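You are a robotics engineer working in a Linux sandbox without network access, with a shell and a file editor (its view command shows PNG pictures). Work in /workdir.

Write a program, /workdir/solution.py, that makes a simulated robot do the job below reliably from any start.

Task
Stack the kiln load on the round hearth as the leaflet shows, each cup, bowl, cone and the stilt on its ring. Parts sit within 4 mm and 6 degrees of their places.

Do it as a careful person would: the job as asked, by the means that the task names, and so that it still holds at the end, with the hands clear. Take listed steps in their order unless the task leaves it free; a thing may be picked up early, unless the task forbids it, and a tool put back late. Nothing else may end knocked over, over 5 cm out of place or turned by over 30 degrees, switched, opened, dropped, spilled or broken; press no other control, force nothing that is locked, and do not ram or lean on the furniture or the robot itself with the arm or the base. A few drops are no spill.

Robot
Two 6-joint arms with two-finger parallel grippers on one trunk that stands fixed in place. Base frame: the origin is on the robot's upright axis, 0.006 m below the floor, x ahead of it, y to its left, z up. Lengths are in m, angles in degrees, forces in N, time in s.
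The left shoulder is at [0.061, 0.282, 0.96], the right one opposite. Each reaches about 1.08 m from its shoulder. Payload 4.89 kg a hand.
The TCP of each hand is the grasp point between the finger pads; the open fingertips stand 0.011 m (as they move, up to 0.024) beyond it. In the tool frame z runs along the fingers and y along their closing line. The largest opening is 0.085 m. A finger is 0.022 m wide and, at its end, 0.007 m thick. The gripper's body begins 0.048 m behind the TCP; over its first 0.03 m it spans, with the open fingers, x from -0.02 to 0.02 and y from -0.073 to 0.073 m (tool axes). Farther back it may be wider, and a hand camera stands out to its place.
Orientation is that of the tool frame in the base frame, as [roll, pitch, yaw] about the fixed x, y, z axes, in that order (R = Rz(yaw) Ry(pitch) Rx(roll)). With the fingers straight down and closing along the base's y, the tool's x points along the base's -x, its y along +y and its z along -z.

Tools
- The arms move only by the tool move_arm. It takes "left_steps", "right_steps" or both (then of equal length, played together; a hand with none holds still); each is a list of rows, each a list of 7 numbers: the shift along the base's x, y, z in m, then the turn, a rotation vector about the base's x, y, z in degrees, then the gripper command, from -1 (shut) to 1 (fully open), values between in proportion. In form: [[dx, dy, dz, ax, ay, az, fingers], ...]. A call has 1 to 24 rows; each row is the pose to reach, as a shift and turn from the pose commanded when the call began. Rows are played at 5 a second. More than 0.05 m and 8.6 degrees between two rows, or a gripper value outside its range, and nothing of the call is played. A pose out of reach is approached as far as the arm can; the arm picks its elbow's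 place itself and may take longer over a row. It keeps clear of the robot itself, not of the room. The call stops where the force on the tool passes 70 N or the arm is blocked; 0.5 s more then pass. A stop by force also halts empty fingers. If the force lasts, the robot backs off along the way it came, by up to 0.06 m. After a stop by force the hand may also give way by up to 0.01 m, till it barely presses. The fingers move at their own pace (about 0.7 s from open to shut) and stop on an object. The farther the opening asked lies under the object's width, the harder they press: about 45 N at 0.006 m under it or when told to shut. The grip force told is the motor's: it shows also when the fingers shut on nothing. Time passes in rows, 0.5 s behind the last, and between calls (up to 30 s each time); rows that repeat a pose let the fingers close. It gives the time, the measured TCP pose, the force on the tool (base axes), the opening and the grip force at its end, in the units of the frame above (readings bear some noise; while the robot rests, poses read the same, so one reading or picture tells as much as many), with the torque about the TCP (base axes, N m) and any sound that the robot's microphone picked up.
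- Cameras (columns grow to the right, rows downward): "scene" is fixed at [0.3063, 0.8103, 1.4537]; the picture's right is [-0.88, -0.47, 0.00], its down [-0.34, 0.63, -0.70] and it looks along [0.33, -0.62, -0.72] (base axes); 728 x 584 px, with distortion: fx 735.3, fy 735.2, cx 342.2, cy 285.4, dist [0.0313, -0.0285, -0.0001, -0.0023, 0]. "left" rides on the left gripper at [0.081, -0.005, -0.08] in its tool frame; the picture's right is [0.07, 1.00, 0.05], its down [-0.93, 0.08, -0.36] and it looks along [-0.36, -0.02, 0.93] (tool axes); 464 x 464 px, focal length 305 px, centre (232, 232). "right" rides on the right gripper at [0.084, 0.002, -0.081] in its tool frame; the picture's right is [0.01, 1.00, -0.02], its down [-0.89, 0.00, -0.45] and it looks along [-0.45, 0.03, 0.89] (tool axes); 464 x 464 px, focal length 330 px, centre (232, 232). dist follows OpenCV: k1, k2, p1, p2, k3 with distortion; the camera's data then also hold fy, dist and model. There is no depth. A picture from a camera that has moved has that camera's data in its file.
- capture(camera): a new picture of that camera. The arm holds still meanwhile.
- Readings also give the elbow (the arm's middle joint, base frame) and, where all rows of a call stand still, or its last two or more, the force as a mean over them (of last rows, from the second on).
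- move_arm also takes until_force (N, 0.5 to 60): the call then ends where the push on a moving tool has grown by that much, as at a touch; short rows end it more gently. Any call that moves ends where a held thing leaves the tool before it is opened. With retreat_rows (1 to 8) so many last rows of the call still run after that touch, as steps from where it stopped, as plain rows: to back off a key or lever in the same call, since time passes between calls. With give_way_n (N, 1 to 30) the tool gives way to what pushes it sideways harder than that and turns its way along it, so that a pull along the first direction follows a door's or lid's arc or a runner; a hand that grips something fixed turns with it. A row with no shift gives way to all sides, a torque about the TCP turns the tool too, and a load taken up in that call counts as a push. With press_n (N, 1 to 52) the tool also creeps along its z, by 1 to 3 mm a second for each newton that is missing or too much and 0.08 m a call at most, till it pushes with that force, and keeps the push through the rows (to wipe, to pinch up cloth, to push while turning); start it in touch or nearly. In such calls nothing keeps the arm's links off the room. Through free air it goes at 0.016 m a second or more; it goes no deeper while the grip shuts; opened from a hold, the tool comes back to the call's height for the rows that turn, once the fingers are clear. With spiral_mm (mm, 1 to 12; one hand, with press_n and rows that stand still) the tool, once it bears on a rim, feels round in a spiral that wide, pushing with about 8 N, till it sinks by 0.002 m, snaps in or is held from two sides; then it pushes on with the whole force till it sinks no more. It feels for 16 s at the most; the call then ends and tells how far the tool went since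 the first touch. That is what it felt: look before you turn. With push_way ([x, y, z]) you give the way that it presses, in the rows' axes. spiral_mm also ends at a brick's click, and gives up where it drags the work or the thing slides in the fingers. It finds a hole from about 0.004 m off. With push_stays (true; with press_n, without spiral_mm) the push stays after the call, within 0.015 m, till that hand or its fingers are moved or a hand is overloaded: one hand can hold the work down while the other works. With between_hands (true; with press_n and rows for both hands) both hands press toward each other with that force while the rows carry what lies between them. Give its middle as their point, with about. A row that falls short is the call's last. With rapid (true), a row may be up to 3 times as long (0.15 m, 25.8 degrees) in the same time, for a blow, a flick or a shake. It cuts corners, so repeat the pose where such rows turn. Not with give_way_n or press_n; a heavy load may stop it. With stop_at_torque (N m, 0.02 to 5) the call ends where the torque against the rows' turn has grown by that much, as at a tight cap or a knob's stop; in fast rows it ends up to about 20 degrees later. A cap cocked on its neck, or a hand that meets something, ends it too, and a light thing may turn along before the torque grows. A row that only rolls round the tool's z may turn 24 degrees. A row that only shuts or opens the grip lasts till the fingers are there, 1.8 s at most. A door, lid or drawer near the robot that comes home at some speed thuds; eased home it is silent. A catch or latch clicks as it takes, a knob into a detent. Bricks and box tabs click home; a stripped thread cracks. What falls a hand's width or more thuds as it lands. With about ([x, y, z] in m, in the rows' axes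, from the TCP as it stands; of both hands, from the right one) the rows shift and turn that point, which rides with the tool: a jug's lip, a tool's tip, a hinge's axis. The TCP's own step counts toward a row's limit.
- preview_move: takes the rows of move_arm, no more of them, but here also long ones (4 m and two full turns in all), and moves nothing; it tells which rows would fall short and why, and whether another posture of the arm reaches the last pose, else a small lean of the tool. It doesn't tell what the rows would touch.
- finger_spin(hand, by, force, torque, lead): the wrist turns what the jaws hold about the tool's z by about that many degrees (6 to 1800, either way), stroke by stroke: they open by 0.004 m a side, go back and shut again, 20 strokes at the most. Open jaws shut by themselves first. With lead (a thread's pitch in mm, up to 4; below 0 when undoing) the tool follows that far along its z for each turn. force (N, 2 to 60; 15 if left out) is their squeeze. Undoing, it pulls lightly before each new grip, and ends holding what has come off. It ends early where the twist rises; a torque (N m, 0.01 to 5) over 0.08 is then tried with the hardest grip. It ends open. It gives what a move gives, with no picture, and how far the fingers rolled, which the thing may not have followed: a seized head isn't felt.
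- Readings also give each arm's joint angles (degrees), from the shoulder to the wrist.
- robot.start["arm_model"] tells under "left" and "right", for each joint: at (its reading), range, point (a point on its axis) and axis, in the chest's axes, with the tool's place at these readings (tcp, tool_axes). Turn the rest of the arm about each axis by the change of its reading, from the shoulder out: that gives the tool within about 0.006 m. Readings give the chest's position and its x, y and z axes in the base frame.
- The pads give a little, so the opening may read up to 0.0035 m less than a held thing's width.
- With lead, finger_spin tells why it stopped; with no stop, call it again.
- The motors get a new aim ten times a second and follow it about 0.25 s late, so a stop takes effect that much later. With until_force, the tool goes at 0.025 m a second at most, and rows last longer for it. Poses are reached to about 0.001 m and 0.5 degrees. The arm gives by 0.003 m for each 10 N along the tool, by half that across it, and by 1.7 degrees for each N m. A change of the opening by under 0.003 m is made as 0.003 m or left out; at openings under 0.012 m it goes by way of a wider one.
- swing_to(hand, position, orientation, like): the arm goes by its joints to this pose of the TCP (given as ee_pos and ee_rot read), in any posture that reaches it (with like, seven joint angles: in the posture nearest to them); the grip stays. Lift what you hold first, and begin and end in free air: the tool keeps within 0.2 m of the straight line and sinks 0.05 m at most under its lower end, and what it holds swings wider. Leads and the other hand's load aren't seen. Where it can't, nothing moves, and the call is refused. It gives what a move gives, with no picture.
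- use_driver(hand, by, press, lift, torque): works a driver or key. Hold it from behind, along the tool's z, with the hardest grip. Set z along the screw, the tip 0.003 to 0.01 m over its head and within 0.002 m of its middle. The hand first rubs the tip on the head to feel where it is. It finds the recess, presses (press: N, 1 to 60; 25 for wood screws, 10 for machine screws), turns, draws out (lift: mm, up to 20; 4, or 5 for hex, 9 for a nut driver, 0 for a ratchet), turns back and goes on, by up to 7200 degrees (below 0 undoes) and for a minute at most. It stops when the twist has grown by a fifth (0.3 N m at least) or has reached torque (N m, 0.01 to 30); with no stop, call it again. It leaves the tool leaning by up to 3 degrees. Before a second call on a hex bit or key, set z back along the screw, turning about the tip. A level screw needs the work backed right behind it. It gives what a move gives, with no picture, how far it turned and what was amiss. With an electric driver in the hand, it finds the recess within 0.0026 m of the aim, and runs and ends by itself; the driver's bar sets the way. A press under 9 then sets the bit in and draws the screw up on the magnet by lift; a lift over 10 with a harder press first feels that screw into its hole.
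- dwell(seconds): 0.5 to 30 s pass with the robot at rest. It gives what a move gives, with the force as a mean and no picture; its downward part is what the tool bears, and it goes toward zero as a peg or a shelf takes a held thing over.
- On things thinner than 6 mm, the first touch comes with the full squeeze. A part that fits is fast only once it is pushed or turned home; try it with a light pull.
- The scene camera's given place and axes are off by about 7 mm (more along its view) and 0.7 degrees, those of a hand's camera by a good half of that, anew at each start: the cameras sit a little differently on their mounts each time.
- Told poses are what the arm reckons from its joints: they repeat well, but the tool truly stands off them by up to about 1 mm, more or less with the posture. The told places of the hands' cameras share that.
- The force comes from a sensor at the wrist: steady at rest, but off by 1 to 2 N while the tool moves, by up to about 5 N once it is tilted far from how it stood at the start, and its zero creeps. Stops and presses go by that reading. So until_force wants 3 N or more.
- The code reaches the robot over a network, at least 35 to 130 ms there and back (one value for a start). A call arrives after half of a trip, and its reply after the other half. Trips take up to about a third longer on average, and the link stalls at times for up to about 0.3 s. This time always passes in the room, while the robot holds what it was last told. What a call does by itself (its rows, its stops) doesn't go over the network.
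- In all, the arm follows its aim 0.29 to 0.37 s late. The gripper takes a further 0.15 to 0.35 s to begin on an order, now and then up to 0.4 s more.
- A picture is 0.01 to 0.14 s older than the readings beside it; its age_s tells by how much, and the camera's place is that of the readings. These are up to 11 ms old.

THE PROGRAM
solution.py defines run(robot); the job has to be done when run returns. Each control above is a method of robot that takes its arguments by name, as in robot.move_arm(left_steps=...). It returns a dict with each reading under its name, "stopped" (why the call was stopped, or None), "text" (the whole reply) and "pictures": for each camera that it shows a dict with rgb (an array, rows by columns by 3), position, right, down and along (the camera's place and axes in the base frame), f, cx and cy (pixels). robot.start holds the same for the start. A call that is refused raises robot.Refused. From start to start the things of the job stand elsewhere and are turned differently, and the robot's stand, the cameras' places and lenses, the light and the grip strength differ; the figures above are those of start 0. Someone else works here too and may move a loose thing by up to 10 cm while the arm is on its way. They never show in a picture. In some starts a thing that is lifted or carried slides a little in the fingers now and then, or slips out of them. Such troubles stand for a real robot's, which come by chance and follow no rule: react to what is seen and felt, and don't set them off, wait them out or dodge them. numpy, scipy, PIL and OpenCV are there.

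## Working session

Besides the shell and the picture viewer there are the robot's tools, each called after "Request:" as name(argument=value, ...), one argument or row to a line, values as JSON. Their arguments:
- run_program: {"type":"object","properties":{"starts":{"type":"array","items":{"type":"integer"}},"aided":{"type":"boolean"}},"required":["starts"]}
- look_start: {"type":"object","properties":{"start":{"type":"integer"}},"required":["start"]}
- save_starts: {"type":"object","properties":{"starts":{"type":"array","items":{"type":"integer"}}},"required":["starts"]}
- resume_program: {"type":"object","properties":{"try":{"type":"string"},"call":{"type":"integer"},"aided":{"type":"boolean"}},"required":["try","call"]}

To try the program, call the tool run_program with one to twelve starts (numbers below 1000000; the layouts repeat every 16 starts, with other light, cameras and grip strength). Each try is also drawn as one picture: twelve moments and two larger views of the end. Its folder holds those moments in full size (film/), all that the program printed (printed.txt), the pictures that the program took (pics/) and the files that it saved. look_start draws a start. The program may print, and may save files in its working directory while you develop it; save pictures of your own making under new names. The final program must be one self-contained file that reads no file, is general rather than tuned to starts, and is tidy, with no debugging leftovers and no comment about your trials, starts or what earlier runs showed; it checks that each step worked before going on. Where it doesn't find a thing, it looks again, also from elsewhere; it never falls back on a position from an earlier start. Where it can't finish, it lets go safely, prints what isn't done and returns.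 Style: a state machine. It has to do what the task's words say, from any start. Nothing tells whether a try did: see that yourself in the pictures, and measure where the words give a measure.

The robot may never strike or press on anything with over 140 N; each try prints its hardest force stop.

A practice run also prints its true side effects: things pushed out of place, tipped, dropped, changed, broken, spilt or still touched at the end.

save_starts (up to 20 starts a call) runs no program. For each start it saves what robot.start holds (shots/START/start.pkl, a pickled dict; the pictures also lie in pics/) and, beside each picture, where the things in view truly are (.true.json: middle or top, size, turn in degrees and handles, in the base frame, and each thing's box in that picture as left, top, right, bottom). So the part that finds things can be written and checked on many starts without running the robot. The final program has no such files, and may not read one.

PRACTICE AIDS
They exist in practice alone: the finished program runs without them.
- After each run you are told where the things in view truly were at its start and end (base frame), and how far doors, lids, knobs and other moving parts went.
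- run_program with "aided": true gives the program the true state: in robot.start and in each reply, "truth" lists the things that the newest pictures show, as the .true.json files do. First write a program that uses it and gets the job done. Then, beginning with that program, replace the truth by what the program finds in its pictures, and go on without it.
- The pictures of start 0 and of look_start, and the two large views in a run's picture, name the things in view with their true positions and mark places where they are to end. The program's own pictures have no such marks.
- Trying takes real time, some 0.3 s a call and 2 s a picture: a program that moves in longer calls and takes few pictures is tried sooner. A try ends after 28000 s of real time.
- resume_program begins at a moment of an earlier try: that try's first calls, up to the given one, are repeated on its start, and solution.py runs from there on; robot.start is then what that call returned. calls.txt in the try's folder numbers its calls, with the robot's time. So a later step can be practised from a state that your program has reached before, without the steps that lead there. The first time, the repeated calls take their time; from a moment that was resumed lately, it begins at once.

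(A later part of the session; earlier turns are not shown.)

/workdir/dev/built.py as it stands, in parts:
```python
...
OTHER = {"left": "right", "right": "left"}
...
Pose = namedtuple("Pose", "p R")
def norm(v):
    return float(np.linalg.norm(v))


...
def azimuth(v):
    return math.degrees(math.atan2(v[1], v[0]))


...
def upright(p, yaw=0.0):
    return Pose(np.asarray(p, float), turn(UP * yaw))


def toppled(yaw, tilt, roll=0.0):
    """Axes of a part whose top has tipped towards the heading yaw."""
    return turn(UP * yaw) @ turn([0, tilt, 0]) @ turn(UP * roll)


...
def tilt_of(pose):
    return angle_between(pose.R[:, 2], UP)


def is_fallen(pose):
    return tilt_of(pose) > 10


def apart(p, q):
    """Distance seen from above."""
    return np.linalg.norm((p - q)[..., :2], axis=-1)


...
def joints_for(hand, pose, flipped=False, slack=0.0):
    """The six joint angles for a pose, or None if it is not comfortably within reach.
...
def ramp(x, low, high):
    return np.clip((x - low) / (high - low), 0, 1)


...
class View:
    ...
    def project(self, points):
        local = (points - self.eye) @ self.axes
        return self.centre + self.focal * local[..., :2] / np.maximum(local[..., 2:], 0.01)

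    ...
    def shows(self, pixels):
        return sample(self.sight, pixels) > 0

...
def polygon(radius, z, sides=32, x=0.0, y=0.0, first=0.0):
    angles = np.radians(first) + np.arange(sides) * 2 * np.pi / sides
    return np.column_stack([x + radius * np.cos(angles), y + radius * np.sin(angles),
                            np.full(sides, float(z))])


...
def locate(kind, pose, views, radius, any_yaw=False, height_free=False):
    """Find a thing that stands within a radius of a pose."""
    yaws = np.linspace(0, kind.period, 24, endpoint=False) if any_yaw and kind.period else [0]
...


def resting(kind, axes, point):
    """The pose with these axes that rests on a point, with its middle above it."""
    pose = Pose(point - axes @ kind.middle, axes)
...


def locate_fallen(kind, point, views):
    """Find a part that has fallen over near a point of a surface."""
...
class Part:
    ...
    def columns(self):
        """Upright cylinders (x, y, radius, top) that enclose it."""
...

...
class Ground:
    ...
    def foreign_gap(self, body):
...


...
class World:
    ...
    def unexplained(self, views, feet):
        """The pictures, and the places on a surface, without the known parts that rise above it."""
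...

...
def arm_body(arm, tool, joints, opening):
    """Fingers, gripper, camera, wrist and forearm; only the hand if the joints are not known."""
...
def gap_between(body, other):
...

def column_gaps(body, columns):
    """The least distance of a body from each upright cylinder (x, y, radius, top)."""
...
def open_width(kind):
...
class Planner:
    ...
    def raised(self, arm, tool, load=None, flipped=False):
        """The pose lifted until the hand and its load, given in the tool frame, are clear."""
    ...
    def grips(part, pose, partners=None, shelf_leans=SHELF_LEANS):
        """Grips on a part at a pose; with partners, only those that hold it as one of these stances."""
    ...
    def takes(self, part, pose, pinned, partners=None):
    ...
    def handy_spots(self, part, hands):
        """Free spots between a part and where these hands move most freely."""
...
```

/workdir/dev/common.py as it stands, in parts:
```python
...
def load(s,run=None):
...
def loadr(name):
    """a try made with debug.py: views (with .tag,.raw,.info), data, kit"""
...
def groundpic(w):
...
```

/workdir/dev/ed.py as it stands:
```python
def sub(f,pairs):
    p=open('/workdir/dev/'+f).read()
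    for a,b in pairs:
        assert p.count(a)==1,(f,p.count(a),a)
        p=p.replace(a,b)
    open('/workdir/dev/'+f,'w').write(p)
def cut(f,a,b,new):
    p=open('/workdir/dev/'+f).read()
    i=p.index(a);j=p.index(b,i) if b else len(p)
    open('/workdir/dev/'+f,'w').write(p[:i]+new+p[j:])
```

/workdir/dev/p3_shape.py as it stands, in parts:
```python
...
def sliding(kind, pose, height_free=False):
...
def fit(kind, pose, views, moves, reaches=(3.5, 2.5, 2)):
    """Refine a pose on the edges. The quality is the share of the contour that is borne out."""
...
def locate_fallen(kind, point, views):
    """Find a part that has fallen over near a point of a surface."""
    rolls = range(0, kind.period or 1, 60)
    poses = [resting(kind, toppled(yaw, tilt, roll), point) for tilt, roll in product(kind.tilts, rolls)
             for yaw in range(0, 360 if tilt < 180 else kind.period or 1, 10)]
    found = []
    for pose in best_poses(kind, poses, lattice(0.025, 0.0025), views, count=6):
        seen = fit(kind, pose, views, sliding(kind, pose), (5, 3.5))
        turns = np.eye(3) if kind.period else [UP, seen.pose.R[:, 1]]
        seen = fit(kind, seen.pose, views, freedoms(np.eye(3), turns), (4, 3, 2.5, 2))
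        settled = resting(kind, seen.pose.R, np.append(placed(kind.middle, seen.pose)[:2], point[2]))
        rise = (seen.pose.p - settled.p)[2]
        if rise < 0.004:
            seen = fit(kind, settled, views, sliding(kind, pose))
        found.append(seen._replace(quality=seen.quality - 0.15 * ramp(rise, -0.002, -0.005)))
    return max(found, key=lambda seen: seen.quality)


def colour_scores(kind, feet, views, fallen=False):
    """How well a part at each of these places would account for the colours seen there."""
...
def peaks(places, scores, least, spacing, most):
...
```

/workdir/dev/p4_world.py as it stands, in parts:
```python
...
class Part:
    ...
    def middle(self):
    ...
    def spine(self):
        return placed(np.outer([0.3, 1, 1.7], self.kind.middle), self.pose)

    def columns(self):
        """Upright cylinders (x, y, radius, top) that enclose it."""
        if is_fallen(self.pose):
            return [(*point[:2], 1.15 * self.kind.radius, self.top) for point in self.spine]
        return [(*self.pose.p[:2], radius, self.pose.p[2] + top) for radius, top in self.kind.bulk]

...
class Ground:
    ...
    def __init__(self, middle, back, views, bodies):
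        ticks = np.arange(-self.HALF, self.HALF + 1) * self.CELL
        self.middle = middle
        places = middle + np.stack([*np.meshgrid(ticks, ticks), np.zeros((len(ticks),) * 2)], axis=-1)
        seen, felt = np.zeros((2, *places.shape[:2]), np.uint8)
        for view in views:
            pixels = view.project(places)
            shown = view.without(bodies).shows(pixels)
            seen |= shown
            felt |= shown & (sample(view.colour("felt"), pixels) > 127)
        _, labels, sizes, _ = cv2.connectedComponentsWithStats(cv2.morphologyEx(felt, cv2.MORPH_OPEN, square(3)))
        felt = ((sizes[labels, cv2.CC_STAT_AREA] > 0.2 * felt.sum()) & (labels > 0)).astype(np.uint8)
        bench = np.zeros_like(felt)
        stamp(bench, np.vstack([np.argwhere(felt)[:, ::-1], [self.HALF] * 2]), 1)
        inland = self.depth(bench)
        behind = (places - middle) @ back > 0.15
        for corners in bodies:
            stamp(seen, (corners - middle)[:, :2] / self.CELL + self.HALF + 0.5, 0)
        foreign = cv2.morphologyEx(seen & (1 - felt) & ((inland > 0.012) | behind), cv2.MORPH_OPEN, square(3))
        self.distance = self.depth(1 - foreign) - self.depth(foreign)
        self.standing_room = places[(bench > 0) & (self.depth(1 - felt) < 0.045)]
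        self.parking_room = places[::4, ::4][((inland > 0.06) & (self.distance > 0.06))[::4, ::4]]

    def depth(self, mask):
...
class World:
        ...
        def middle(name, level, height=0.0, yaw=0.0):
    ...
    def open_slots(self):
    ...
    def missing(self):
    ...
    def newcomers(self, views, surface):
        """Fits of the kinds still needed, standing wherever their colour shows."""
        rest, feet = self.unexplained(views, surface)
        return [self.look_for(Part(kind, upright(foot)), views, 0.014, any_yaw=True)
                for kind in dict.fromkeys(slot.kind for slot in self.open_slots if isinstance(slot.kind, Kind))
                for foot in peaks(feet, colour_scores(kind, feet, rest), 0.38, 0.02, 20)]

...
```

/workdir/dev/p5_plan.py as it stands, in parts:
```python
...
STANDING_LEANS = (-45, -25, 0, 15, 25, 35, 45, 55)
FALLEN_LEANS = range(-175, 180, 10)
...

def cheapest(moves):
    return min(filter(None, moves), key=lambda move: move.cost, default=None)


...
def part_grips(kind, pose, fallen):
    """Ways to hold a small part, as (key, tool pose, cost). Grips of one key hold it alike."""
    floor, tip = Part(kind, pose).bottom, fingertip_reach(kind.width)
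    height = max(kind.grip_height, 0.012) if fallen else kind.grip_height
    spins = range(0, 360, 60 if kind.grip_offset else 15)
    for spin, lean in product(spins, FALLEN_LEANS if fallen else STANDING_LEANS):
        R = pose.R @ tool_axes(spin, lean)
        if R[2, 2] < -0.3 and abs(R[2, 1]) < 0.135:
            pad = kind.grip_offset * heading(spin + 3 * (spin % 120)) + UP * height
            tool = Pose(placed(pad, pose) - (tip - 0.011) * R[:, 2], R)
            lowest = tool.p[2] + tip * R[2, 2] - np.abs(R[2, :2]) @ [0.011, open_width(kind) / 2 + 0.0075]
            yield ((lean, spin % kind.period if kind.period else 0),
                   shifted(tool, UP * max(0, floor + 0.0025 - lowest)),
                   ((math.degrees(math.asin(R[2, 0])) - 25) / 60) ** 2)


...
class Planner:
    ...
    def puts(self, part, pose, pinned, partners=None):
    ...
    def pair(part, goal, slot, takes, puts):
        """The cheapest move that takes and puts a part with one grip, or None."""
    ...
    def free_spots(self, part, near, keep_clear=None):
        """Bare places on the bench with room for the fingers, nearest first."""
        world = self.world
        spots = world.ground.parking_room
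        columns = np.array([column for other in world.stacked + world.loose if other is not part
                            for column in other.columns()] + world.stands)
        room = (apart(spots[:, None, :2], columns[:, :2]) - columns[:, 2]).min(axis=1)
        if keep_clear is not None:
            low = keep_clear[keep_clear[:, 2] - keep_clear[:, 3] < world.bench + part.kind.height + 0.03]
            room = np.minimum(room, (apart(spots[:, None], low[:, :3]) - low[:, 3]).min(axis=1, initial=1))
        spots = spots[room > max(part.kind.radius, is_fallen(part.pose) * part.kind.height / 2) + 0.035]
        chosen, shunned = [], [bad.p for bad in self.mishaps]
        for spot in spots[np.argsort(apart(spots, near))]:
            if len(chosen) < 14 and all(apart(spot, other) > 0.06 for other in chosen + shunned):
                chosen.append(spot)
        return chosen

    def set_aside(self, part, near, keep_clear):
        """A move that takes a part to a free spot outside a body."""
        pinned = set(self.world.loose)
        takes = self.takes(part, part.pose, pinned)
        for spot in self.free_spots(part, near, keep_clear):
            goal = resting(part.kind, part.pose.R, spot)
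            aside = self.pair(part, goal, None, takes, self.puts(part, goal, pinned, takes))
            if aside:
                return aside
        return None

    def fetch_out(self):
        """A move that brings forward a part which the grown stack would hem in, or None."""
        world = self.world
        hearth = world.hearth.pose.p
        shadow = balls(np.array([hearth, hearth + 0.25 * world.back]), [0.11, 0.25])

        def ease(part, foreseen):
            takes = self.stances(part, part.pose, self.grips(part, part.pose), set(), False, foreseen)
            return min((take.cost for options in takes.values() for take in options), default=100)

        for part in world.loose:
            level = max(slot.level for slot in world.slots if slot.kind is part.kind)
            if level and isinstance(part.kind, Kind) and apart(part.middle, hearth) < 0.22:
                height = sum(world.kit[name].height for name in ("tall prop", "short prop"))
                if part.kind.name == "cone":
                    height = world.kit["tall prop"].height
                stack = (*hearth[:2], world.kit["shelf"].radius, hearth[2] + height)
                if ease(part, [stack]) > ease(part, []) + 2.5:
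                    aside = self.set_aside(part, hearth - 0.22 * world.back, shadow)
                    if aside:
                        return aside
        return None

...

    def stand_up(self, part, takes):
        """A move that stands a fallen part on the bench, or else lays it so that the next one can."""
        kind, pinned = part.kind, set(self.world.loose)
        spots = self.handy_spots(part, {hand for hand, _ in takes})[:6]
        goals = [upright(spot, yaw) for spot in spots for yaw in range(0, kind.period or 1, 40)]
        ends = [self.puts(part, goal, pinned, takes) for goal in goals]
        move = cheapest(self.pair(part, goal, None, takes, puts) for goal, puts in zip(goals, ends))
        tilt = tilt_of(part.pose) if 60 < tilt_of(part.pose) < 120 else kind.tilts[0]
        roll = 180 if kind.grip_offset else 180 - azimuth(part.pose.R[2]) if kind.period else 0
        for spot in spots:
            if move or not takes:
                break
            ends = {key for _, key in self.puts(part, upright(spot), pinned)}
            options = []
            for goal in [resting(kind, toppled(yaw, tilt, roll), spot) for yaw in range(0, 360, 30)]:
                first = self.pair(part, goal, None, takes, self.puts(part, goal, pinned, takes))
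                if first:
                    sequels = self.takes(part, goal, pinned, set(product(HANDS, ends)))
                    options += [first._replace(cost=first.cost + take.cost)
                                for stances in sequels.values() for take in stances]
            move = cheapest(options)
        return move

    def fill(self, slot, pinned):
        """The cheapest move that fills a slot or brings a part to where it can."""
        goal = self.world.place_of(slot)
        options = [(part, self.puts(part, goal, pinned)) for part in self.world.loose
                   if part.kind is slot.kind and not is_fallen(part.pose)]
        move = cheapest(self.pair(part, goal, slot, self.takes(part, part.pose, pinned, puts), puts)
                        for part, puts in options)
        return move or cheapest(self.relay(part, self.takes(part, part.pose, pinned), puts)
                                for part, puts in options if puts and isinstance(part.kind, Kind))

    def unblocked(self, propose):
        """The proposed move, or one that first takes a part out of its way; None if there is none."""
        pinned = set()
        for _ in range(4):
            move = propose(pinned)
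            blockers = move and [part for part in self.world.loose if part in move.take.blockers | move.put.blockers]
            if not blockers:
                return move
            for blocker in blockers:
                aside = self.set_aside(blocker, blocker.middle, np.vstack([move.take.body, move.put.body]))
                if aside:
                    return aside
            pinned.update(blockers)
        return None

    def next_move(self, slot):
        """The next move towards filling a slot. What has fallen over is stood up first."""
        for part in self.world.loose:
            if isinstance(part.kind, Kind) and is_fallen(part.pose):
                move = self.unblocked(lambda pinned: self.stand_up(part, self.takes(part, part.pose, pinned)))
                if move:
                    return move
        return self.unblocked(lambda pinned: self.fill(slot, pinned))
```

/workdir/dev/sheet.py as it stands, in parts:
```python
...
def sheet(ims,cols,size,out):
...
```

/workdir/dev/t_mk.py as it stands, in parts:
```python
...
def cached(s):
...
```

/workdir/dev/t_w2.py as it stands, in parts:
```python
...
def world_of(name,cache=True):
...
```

```bash
cd /workdir/dev && export OMP_NUM_THREADS=1 && cat > t_why.py <<'E'
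from t_mk import *
def why(P,part,pose,keys=None):
    w=P.world;out={}
    others=[o for o in w.stacked+w.loose if o is not part]
    for (key,tool,c),arm in product(P.grips(part,pose),P.arms.values()):
        q=joints_for(arm.hand,tool);r=[]
        if q is None: r=['ik']
        else:
            b=arm_body(arm,tool,q,open_width(part.kind))
            low=b[:,2]-b[:,3]-w.bench
            if low.min()<0.002: r.append('low%d(%d)'%(low.argmin()-len(b),low.min()*1e3))
            if w.ground.foreign_gap(b)<0.003: r.append('foreign')
            r+=[o.kind.name[:4] for o in others if column_gaps(b,np.array(o.columns())).min()<0.004]
            if joints_for(arm.hand,P.raised(arm,tool)) is None: r.append('ikup')
            if gap_between(b[b[:,3]>0],P.resting[OTHER[arm.hand]])<0.04: r.append('arm')
        out.setdefault((key[0],round(math.degrees(math.asin(tool.R[2,0])),-1)),set()).add(arm.hand[0]+':'+(','.join(r) or 'OK'))
    for k in sorted(out):
        if abs(k[0]) in (35,45,55,75,95,115,125,135,175): print('     ',k,' '.join(sorted(out[k]))[:110])
for s,n in ((9,'tall prop'),(10,'cone'),(15,'bowl')):
    w,P=cached(s);p=[p for p in w.loose if p.kind.name==n and is_fallen(p.pose)][-1]
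    print(s,n,p.middle,azimuth(p.pose.R[:,2]));why(P,p,p.pose)
E
python3 t_why.py
```

```text
9 tall prop [ 0.8054 -0.0354  0.6602] 48.16045530917355
      (-135, -50.0) l:tall,bowl,cone r:low-11(-1),tall,bowl,cone
      (-125, -40.0) l:tall,cone r:tall,bowl,cone
      (-115, -30.0) l:tall,cone r:tall,cone
      (-95, -10.0) l:cone r:cone
      (-75, 10.0) l:cone r:cone
      (-55, 30.0) l:cone r:ik
      (-45, 40.0) l:ik r:ik
      (-35, 50.0) l:ik r:ik
      (35, -50.0) l:ik r:ik
      (45, -40.0) l:ik r:ik
      (55, -30.0) l:cone r:ik
      (75, -10.0) l:cone r:cone
      (95, 10.0) l:cone r:cone
      (115, 30.0) l:cone r:cone
      (125, 40.0) l:tall,cone r:tall,cone
      (135, 50.0) l:tall,cone r:tall,cone
10 cone [0.756  0.0476 0.6502] 99.12120240594025
      (-175, -60.0) l:ik r:low-11(-37),hear,tall,cup
      (-135, -20.0) l:OK r:OK
      (-125, -10.0) l:OK r:OK
      (-115, -0.0) l:OK r:OK
      (-95, 20.0) l:OK r:OK
      (-75, 40.0) l:pot r:ik
      (-55, 60.0) l:pot,cup r:ik
      (-45, 70.0) l:ik r:ik
      (45, -70.0) l:ik r:ik
      (55, -60.0) l:low-11(-23),pot,cup r:ik
      (75, -40.0) l:pot,cup r:ik
      (95, -20.0) l:OK r:OK
      (115, 0.0) l:OK r:OK
      (125, 10.0) l:OK r:OK
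      (135, 20.0) l:OK r:OK
      (175, 60.0) l:ik r:hear,tall,cup
15 bowl [ 0.5479 -0.3811  0.7896] 167.12562698980534
      (-135, -60.0) l:ik r:ik
      (-125, -50.0) l:ik r:ik
      (-115, -40.0) l:ik r:ik
      (-95, -20.0) l:ik r:ik
      (-75, 0.0) l:ik r:ik
      (-55, 20.0) l:cup r:ik
      (-45, 30.0) l:cup r:ik
      (-35, 40.0) l:cup r:ik
      (35, -40.0) l:cup r:cup
      (45, -30.0) l:cup r:cup
      (55, -20.0) l:cup r:cup
      (75, -0.0) l:ik r:cup
      (95, 20.0) l:ik r:cup
      (115, 40.0) l:ik r:cup
      (125, 50.0) l:ik r:cup,shor
      (135, 60.0) l:ik r:cup,shor,tall
```

```bash
cd /workdir/dev && export OMP_NUM_THREADS=1 && python3 - <<'E'
from ed import *
sub('p5_plan.py',[('''    height = max(kind.grip_height, 0.012) if fallen else kind.grip_height
    spins = range(0, 360, 60 if kind.grip_offset else 15)
    for spin, lean in product(spins, FALLEN_LEANS if fallen else STANDING_LEANS):
''','''    leans, heights = STANDING_LEANS, [kind.grip_height]
    if fallen:
        leans, heights = FALLEN_LEANS, np.arange(max(kind.grip_height, 0.012), 0.0115, -0.022)
    for spin, lean, height in product(range(0, 360, 60 if kind.grip_offset else 15), leans, heights):
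'''),("yield ((lean, spin % kind.period if kind.period else 0),","yield ((lean, height, spin % kind.period if kind.period else 0),"),
('''            ends = {key for _, key in self.puts(part, upright(spot), pinned)}
''','''            ends = {(hand, (lean, height, spin)) for _, (lean, height, _) in self.puts(part, upright(spot), pinned)
                    for hand in HANDS for spin in range(0, 360, 15)}
'''),("set(product(HANDS, ends))","ends"),
('''        ends = [self.puts(part, goal, pinned, takes) for goal in goals]
        move = cheapest(self.pair(part, goal, None, takes, puts) for goal, puts in zip(goals, ends))
''','''        move = cheapest(self.pair(part, goal, None, takes, self.puts(part, goal, pinned, takes)) for goal in goals)
'''),
("part.kind.height / 2) + 0.035]","part.kind.height / 2) + 0.025]"),
("all(apart(spot, other) > 0.06 for other in chosen + shunned)","all(apart(spot, other) > 0.05 for other in chosen + shunned)"),
])
sub('p4_world.py',[("[(*point[:2], 1.15 * self.kind.radius, self.top) for point in self.spine]","[(*point[:2], self.kind.radius, self.top) for point in self.spine]"),
("np.outer([0.3, 1, 1.7], self.kind.middle)","np.outer(np.linspace(0.2, 1.8, 5), self.kind.middle)")])
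E
cat > t_up.py <<'E'
from t_mk import *
for s in sys.argv[1:]:
    w,P=cached(s);print('==',s)
    for _ in range(20):
        t=time.time();m=P.next_move(w.open_slots[0])
        if not m or m.slot: break
        L=lambda R:round(math.degrees(math.asin(R[2,0])))
        print('  ',m.part.kind.name,np.round(m.part.middle[:2],2),round(tilt_of(m.part.pose)),'->',np.round(m.goal.p[:2],2),round(tilt_of(m.goal)),m.hand[0],L(m.take.tool.R),L(m.put.tool.R),'c%.1f'%m.cost,'%.0fs'%(time.time()-t))
        m.part.pose=m.goal
    print('  left fallen',[(p.kind.name,np.round(p.middle,3),round(tilt_of(p.pose))) for p in w.loose if is_fallen(p.pose)])
E
python3 t_up.py 9 10 12 > /tmp/o1 & sleep 2; python3 t_up.py 13 15 > /tmp/o2; wait; cat /tmp/o1 /tmp/o2
```

```text
== 9
   cup [0.72 0.08] 88 -> [0.71 0.05] 0 l -23 65 c1.6 3s
   short prop [ 0.86 -0.23] 0 -> [ 0.9  -0.25] 0 r 25 25 c0.0 4s
   short prop [ 0.8 -0.2] 88 -> [ 0.84 -0.28] 0 r -23 65 c4.8 5s
  left fallen [('tall prop', array([ 0.805, -0.035,  0.66 ]), 89)]
== 10
   cone [0.76 0.05] 111 -> [0.76 0.03] 111 r 6 6 c1.9 3s
   cone [0.75 0.03] 111 -> [ 0.75 -0.11] 0 r 65 -45 c2.7 2s
   cup [ 0.76 -0.36] 87 -> [ 0.75 -0.35] 0 r -32 55 c1.2 2s
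   bowl [ 0.79 -0.29] 0 -> [ 0.75 -0.27] 0 r 25 25 c0.9 5s
   short prop [ 0.83 -0.31] 91 -> [ 0.83 -0.3 ] 0 r -26 65 c5.7 5s
  left fallen [('tall prop', array([ 0.94 , -0.437,  0.654]), 90)]
== 12
   cone [ 0.77 -0.65] 93 -> [ 0.69 -0.5 ] 93 r 38 38 c3.9 2s
   cone [ 0.67 -0.49] 93 -> [ 0.67 -0.45] 0 r -38 55 c1.9 1s
   short prop [ 0.74 -0.41] 90 -> [ 0.73 -0.46] 90 r -5 -5 c2.4 5s
   short prop [ 0.76 -0.44] 90 -> [ 1.03 -0.63] 0 r 45 -45 c3.7 4s
  left fallen [('bowl', array([0.942, 0.176, 0.74 ]), 175)]
== 13
   cone [0.81 0.19] 107 -> [0.76 0.08] 107 l 22 22 c2.1 5s
   cone [0.76 0.1 ] 107 -> [0.73 0.18] 0 l 62 -45 c4.7 2s
   stilt [ 0.71 -0.06] 178 -> [ 0.74 -0.05] 90 r 46 -45 c2.8 1s
   stilt [ 0.73 -0.04] 90 -> [ 0.73 -0.04] 0 r 45 -45 c3.1 1s
   tall prop [ 0.72 -0.25] 0 -> [ 0.76 -0.24] 0 r 25 25 c0.0 3s
   short prop [ 0.7  -0.28] 90 -> [ 0.75 -0.38] 0 r 55 -35 c3.1 2s
  left fallen []
== 15
   cone [0.65 0.2 ] 93 -> [ 0.66 -0.03] 0 r -38 55 c2.1 2s
   cup [0.7  0.06] 88 -> [0.69 0.08] 0 l -23 65 c1.5 2s
   bowl [ 0.59 -0.21] 73 -> [ 0.74 -0.27] 73 r 2 2 c2.8 3s
   bowl [ 0.74 -0.29] 73 -> [ 0.89 -0.3 ] 0 r 38 -35 c1.5 1s
   bowl [ 0.61 -0.27] 69 -> [ 0.57 -0.49] 0 r -14 55 c1.8 2s
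   short prop [0.77 0.27] 0 -> [0.89 0.19] 0 l 15 15 c0.1 1s
   pot [0.76 0.18] 91 -> [0.74 0.26] 0 l -26 65 c1.8 1s
   stilt [ 0.64 -0.16] 176 -> [ 0.62 -0.17] 90 r -21 65 c1.2 1s
   stilt [ 0.63 -0.17] 90 -> [0.71 0.16] 0 r -25 65 c1.1 1s
   tall prop [ 0.67 -0.38] 90 -> [ 0.59 -0.17] 90 r 25 25 c0.1 4s
   tall prop [ 0.63 -0.19] 90 -> [ 0.63 -0.19] 0 r -25 65 c1.1 2s
   cup [ 0.56 -0.42] 0 -> [ 0.92 -0.38] 0 r 0 0 c7.4 2s
   bowl [ 0.55 -0.38] 76 -> [ 0.6  -0.33] 0 r -21 55 c0.9 2s
  left fallen []
```

```bash
cd /workdir/dev && export OMP_NUM_THREADS=1 && sed -i "s/^for s,n in .*/for s,n in ((9,'tall prop'),(10,'tall prop'),(12,'bowl')):/; s/in (35,45,55,75,95,115,125,135,175)/in (55,85,125,165)/" t_why.py && cat >> t_why.py <<'E'
    print([(o.kind.name,np.round((o.middle-p.middle)[:2]*1e3)) for o in w.loose+w.stacked if apart(o.middle,p.middle)<0.07+o.kind.radius],len(P.handy_spots(p,HANDS)),len(P.takes(p,p.pose,set())))
V,d,kit=loadr('010_start13');k=kit['stilt'];views=V[56:58]
p=Pose(*V[57].info['part'][1]);q=locate(k,p,views,0.06,True);print(q.quality,q.pose.p)
r=locate_fallen(k,q.pose.p,views);print(r.quality,tilt_of(r.pose),r.pose.p)
V,d,kit=loadr('010_start15');k=kit['stilt'];views=V[56:58]
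p=Pose(*V[57].info['part'][1]);q=locate(k,p,views,0.09,True);print(q.quality,q.pose.p)
r=locate_fallen(k,q.pose.p,views);print(r.quality,tilt_of(r.pose),r.pose.p)
E
python3 t_why.py
```

```text
9 tall prop [ 0.8054 -0.0354  0.6602] 48.16045530917355
      (-125, -40.0) l:tall,cone r:tall,bowl,cone
      (-85, 0.0) l:cone r:cone
      (-55, 30.0) l:cone r:ik
      (55, -30.0) l:cone r:ik
      (85, -0.0) l:cone r:cone
      (125, 40.0) l:tall,cone r:tall,cone
[('cone', array([-26.,  11.])), ('tall prop', array([0., 0.]))] 14 66
10 tall prop [ 0.9399 -0.4371  0.6544] -50.210050480654836
      (-125, -30.0) l:ik r:OK
      (-85, 10.0) l:ik r:OK
      (-55, 40.0) l:ik r:ik
      (55, -40.0) l:ik r:ik
      (85, -10.0) l:ik r:OK
      (125, 30.0) l:ik r:OK
[('tall prop', array([0., 0.]))] 14 24
12 bowl [0.942  0.1759 0.7398] 8.832739705760387
      (-165, 10.0) l:foreign l:foreign,ikup l:ik r:ik
      (-165, 20.0) l:OK l:foreign l:ik r:ik
      (-125, 50.0) l:foreign l:ik r:ik
      (-125, 60.0) l:bowl,shor,tall l:foreign l:foreign,bowl,shor l:ik l:low-10(0),foreign,shor l:tall r:foreign,bowl,tall,tall,p
      (125, -60.0) l:ik l:low-11(-22),foreign l:low-11(-25),bowl,stil,tall l:low-11(-26),foreign l:low-11(-28),bowl,shor,tall l:l
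      (125, -50.0) l:ik l:low-11(-16),foreign l:low-11(-19),foreign r:ik
      (165, -20.0) l:OK l:foreign r:ik
      (165, -10.0) l:foreign l:foreign,ikup l:ik r:ik
[('bowl', array([0., 0.]))] 14 10
0.9898505890145233 [ 0.7094 -0.0642  0.7788]
0.9888323374892674 178.01962589338743 [ 0.7095 -0.0638  0.7994]
0.7704878687629472 [ 0.6431 -0.1596  0.7639]
0.9898153480319689 176.37408494351834 [ 0.6432 -0.1592  0.7891]
```

```bash
cd /workdir/dev && export OMP_NUM_THREADS=1 && python3 - <<'E'
from ed import *
sub('p3_shape.py',[('''        rise = (seen.pose.p - settled.p)[2]
        if rise < 0.004:
            seen = fit(kind, settled, views, sliding(kind, pose))
        found.append(seen._replace(quality=seen.quality - 0.15 * ramp(rise, -0.002, -0.005)))
''','''        if (seen.pose.p - settled.p)[2] < 0.004:
            seen = fit(kind, settled, views, sliding(kind, pose))
        found.append(seen._replace(quality=min(seen.quality, 0.9 + 0.1 * (seen.quality - 0.9))))
'''.replace("min(seen.quality, 0.9 + 0.1 * (seen.quality - 0.9))","0.94 * seen.quality")),
('"""Find a part that has fallen over near a point of a surface."""','"""Find a fallen part near a point of a surface; it counts for a bit less than a standing one."""')])
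sub('p5_plan.py',[('''        leans, heights = FALLEN_LEANS, np.arange(max(kind.grip_height, 0.012), 0.0115, -0.022)
''','''        leans, heights = FALLEN_LEANS, [max(kind.grip_height, 0.012)]
        heights += [z for z in (heights[0] + 0.011, heights[0] - 0.022) if 0.016 < z < kind.bulk[0, 1]]
''')])
cut('p5_plan.py','    def stand_up(self','    def fill(self','''    def lay_ready(self, part, takes, spot):
        """A move that lays a fallen part on its side at a spot so that it can be stood up from there."""
        kind, pinned = part.kind, set(self.world.loose)
        tilt = tilt_of(part.pose) if 60 < tilt_of(part.pose) < 120 else kind.tilts[0]
        roll = 180 if kind.grip_offset or not kind.period else 180 - azimuth(part.pose.R[2])
        endings = {(hand, (lean, height, spin)) for _, (lean, height, _) in self.puts(part, upright(spot), set())
                   for hand in HANDS for spin in range(0, 360, 15)}
        options = []
        for goal in [resting(kind, toppled(yaw, tilt, roll), spot) for yaw in range(0, 360, 30)]:
            first = self.pair(part, goal, None, takes, self.puts(part, goal, pinned, takes))
            if first:
                options += [first._replace(cost=first.cost + take.cost)
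                            for stances in self.takes(part, goal, pinned, endings).values() for take in stances]
        return cheapest(options)

    def stand_up(self, part, pinned):
        """A move that stands a fallen part on the bench, or else one that makes that easier."""
        takes, fixed = self.takes(part, part.pose, pinned), set(self.world.loose)
        spots = self.handy_spots(part, {hand for hand, _ in takes}) if takes else []
        goals = [upright(spot, yaw) for spot in spots for yaw in range(0, part.kind.period or 1, 60)]
        return (cheapest(self.pair(part, goal, None, takes, self.puts(part, goal, fixed, takes)) for goal in goals)
                or first_of(self.lay_ready(part, takes, spot) for spot in spots)
                or self.set_aside(part, [spot for spot in spots if apart(spot, part.middle) > 0.08]))

''')
cut('p5_plan.py','    def set_aside(self','    def fetch_out','''    def set_aside(self, part, spots):
        """A move that takes a part, just as it stands or lies, to the first of the spots that suits."""
        pinned = set(self.world.loose)
        takes = self.takes(part, part.pose, pinned)
        goals = [resting(part.kind, part.pose.R, spot) for spot in spots if takes]
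        return first_of(self.pair(part, goal, None, takes, self.puts(part, goal, pinned, takes)) for goal in goals)

''')
sub('p5_plan.py',[("self.set_aside(part, hearth - 0.22 * world.back, shadow)","self.set_aside(part, self.free_spots(part, hearth - 0.22 * world.back, shadow))"),
('''            for blocker in blockers:
                aside = self.set_aside(blocker, blocker.middle, np.vstack([move.take.body, move.put.body]))
                if aside:
                    return aside
''','''            way = np.vstack([move.take.body, move.put.body])
            aside = first_of(self.set_aside(part, self.free_spots(part, part.middle, way)) for part in blockers)
            if aside:
                return aside
'''),
("self.stand_up(part, self.takes(part, part.pose, pinned))","self.stand_up(part, pinned)"),
('''def cheapest(moves):''','''def first_of(options):
    return next(filter(None, options), None)


def cheapest(moves):''')])
E
python3 t_up.py 9 12 > /tmp/o1 & sleep 2; python3 t_up.py 10 > /tmp/o2; wait; cat /tmp/o1 /tmp/o2; cat > t_a.py <<'E'
from t_mk import *
ims=[groundpic(cached(s)[0]) for s in (9,10,12)]
sheet(ims,3,400,'a.png')
w,V,d=world_of('010_start9')
k=w.kit['tall prop'];rest,feet=w.unexplained(w.survey,w.ground.standing_room)
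sc=colour_scores(k,feet,rest);n=apart(feet,np.array([.623,.223,0]))<0.006;print(sc[n]);print(np.round(peaks(feet,sc,.38,.02,20),3)[:,:2].tolist())
E
python3 t_a.py
```

```text
== 9
   cup [0.72 0.08] 88 -> [0.71 0.05] 0 l -23 65 c1.7 6s
   tall prop [ 0.81 -0.04] 89 -> [ 0.86 -0.05] 89 r 6 6 c2.9 7s
   tall prop [ 0.86 -0.01] 89 -> [0.76 0.45] 0 l -24 65 c1.6 3s
  left fallen [('short prop', array([ 0.803, -0.203,  0.661]), 88)]
== 12
   cone [ 0.77 -0.65] 93 -> [ 0.69 -0.5 ] 93 r 38 38 c3.9 3s
   cone [ 0.67 -0.49] 93 -> [ 0.67 -0.45] 0 r 58 -35 c2.0 2s
   bowl [0.94 0.18] 175 -> [0.84 0.2 ] 175 l 19 19 c0.6 6s
   bowl [0.84 0.2 ] 175 -> [ 0.86 -0.09] 175 l 4 6 c1.1 7s
   bowl [ 0.86 -0.09] 175 -> [0.86 0.17] 175 l 10 9 c1.0 7s
   bowl [0.86 0.17] 175 -> [ 0.86 -0.09] 175 l 9 10 c1.0 7s
   bowl [ 0.86 -0.09] 175 -> [0.86 0.17] 175 l 10 9 c1.0 7s
   bowl [0.86 0.17] 175 -> [ 0.86 -0.09] 175 l 9 10 c1.0 7s
   bowl [ 0.86 -0.09] 175 -> [0.86 0.17] 175 l 10 9 c1.0 7s
   bowl [0.86 0.17] 175 -> [ 0.86 -0.09] 175 l 9 10 c1.0 7s
   bowl [ 0.86 -0.09] 175 -> [0.86 0.17] 175 l 10 9 c1.0 7s
   bowl [0.86 0.17] 175 -> [ 0.86 -0.09] 175 l 9 10 c1.0 7s
   bowl [ 0.86 -0.09] 175 -> [0.86 0.17] 175 l 10 9 c1.0 7s
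   bowl [0.86 0.17] 175 -> [ 0.86 -0.09] 175 l 9 10 c1.0 7s
   bowl [ 0.86 -0.09] 175 -> [0.86 0.17] 175 l 10 9 c1.0 7s
   bowl [0.86 0.17] 175 -> [ 0.86 -0.09] 175 l 9 10 c1.0 7s
   bowl [ 0.86 -0.09] 175 -> [0.86 0.17] 175 l 10 9 c1.0 7s
   bowl [0.86 0.17] 175 -> [ 0.86 -0.09] 175 l 9 10 c1.0 7s
   bowl [ 0.86 -0.09] 175 -> [0.86 0.17] 175 l 10 9 c1.0 7s
   bowl [0.86 0.17] 175 -> [ 0.86 -0.09] 175 l 9 10 c1.0 7s
  left fallen [('bowl', array([ 0.857, -0.087,  0.74 ]), 175), ('short prop', array([ 0.737, -0.412,  0.734]), 90)]
== 10
   cone [0.76 0.05] 111 -> [0.76 0.03] 111 r 6 6 c1.9 4s
   cone [0.75 0.03] 111 -> [0.75 0.03] 0 r 65 -45 c2.8 2s
   cup [ 0.76 -0.36] 87 -> [ 0.75 -0.35] 0 r -32 55 c1.2 6s
   tall prop [ 0.94 -0.44] 90 -> [ 1.02 -0.37] 90 r 35 35 c2.1 13s
   bowl [ 0.79 -0.29] 0 -> [ 0.99 -0.14] 0 r 35 35 c1.7 14s
   short prop [ 0.83 -0.31] 91 -> [ 0.76 -0.13] 0 r -26 65 c4.7 13s
   tall prop [ 1.05 -0.4 ] 90 -> [ 0.77 -0.26] 90 r 35 35 c2.6 3s
   tall prop [ 0.81 -0.29] 90 -> [ 0.81 -0.29] 0 r -25 65 c2.0 2s
  left fallen []
[0.4701 0.5661 0.5318 0.6029 0.6314 0.5553 0.5933 0.6303]
[[0.941, 0.779], [0.85, 0.729], [0.819, 0.711], [0.703, 0.655], [0.558, 0.67], [0.613, 0.697], [0.571, 0.643], [0.831, 0.687], [0.784, 0.779], [0.69, 0.634], [0.724, 0.624], [1.083, 0.173], [0.625, 0.666], [0.733, 0.647], [1.126, 0.046], [0.627, 0.223], [1.079, 0.202], [0.717, -0.238], [0.701, -0.169], [0.861, 0.706]]
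```

View /workdir/dev/a.png

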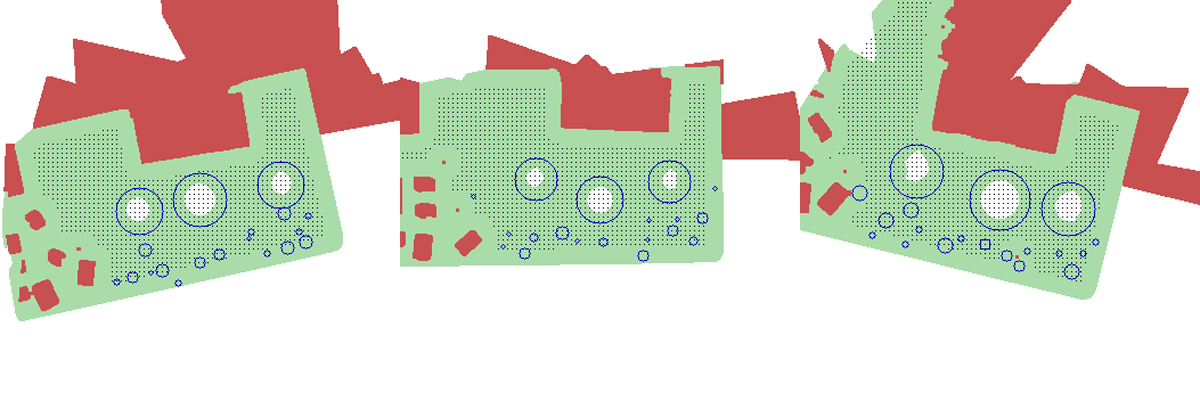

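```bash
cd /workdir/dev && export OMP_NUM_THREADS=1 && python3 - <<'E'
from ed import *
sub('p5_plan.py',[("< 120 else kind.tilts[0]","< 120 else 90")])
sub('p4_world.py',[('''        self.standing_room = places[(bench > 0) & (self.depth(1 - felt) < 0.045)]
        self.parking_room = places[::4, ::4][((inland > 0.06) & (self.distance > 0.06))[::4, ::4]]
''','''        self.standing_room = places[(bench > 0) & (self.depth(1 - felt) < 0.045) & (apart(places, middle) < 0.68)]
        self.parking_room = places[::4, ::4][((inland > 0.06) & (self.distance > 0.06) & ~behind)[::4, ::4]]
'''),("0.38, 0.02, 20)","0.38, 0.02, 45)")])
E
cat > t_spots.py <<'E'
from t_w2 import *
ims=[]
for name in sys.argv[2:]:
    t=time.time();w,V,d=world_of(name);g=w.ground
    n,lab,st,c=cv2.connectedComponentsWithStats((g.distance<0).astype(np.uint8))
    print(name,{k.name:n for k,n in w.missing().items()},'%.0fs'%(time.time()-t),end=' ')
    for i in range(1,n):
        p=g.middle+np.append((c[i]-g.HALF)*g.CELL,0);gap=min(apart(p,q.middle)-q.kind.radius for q in w.loose+w.stacked)
        if st[i,4]<100 and gap<0.05:
            print((st[i,4].item(),round(gap*1e3)),end=' ')
            v=min([v for v in w.survey if v.shows(v.project(p+polygon(.03,0,4))).all()] or w.survey,key=lambda v:norm(v.eye-p))
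            im=cv2.getRectSubPix(v.raw[:,:,::-1].copy(),(120,120),tuple(map(float,v.project(p))));cv2.circle(im,(60,60),10,(255,0,255));cv2.putText(im,name[9:],(2,12),0,.4,(255,255,255));ims.append(im)
    print(flush=True);del w,V,d
pickle.dump(ims,open(sys.argv[1],'wb'))
E
python3 t_spots.py /tmp/i1 008_start0 009_start{1,2,3,4} 010_start{9,10} >/tmp/o1 & sleep 2; python3 t_spots.py /tmp/i2 009_start{5,6,7,8} 010_start{11,12,13,15} > /tmp/o2; wait; cat /tmp/o1 /tmp/o2; python3 -c "
import pickle
from sheet import *
sheet(pickle.load(open('/tmp/i1','rb'))+pickle.load(open('/tmp/i2','rb')),7,160,'a.png')"
```

```text
008_start0 {} 26s 
009_start1 {} 25s 
009_start2 {} 26s 
009_start3 {} 23s 
009_start4 {} 21s 
010_start9 {} 26s 
010_start10 {} 26s 
009_start5 {} 28s 
009_start6 {} 27s 
009_start7 {} 25s 
009_start8 {} 25s 
010_start11 {'stilt': 1} 24s 
010_start12 {} 24s 
010_start13 {} 23s 
010_start15 {} 25s Traceback (most recent call last):
  File "<string>", line 4, in <module>
    sheet(pickle.load(open('/tmp/i1','rb'))+pickle.load(open('/tmp/i2','rb')),7,160,'a.png')
    ~~~~~^^^^^^^^^^^^^^^^^^^^^^^^^^^^^^^^^^^^^^^^^^^^^^^^^^^^^^^^^^^^^^^^^^^^^^^^^^^^^^^^^^^
  File "/workdir/dev/sheet.py", line 4, in sheet
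    H=max(i.shape[0] for i in ims); ims=[cv2.copyMakeBorder(i,0,H-i.shape[0],0,0,cv2.BORDER_CONSTANT) for i in ims]
ValueError: max() iterable argument is empty
```

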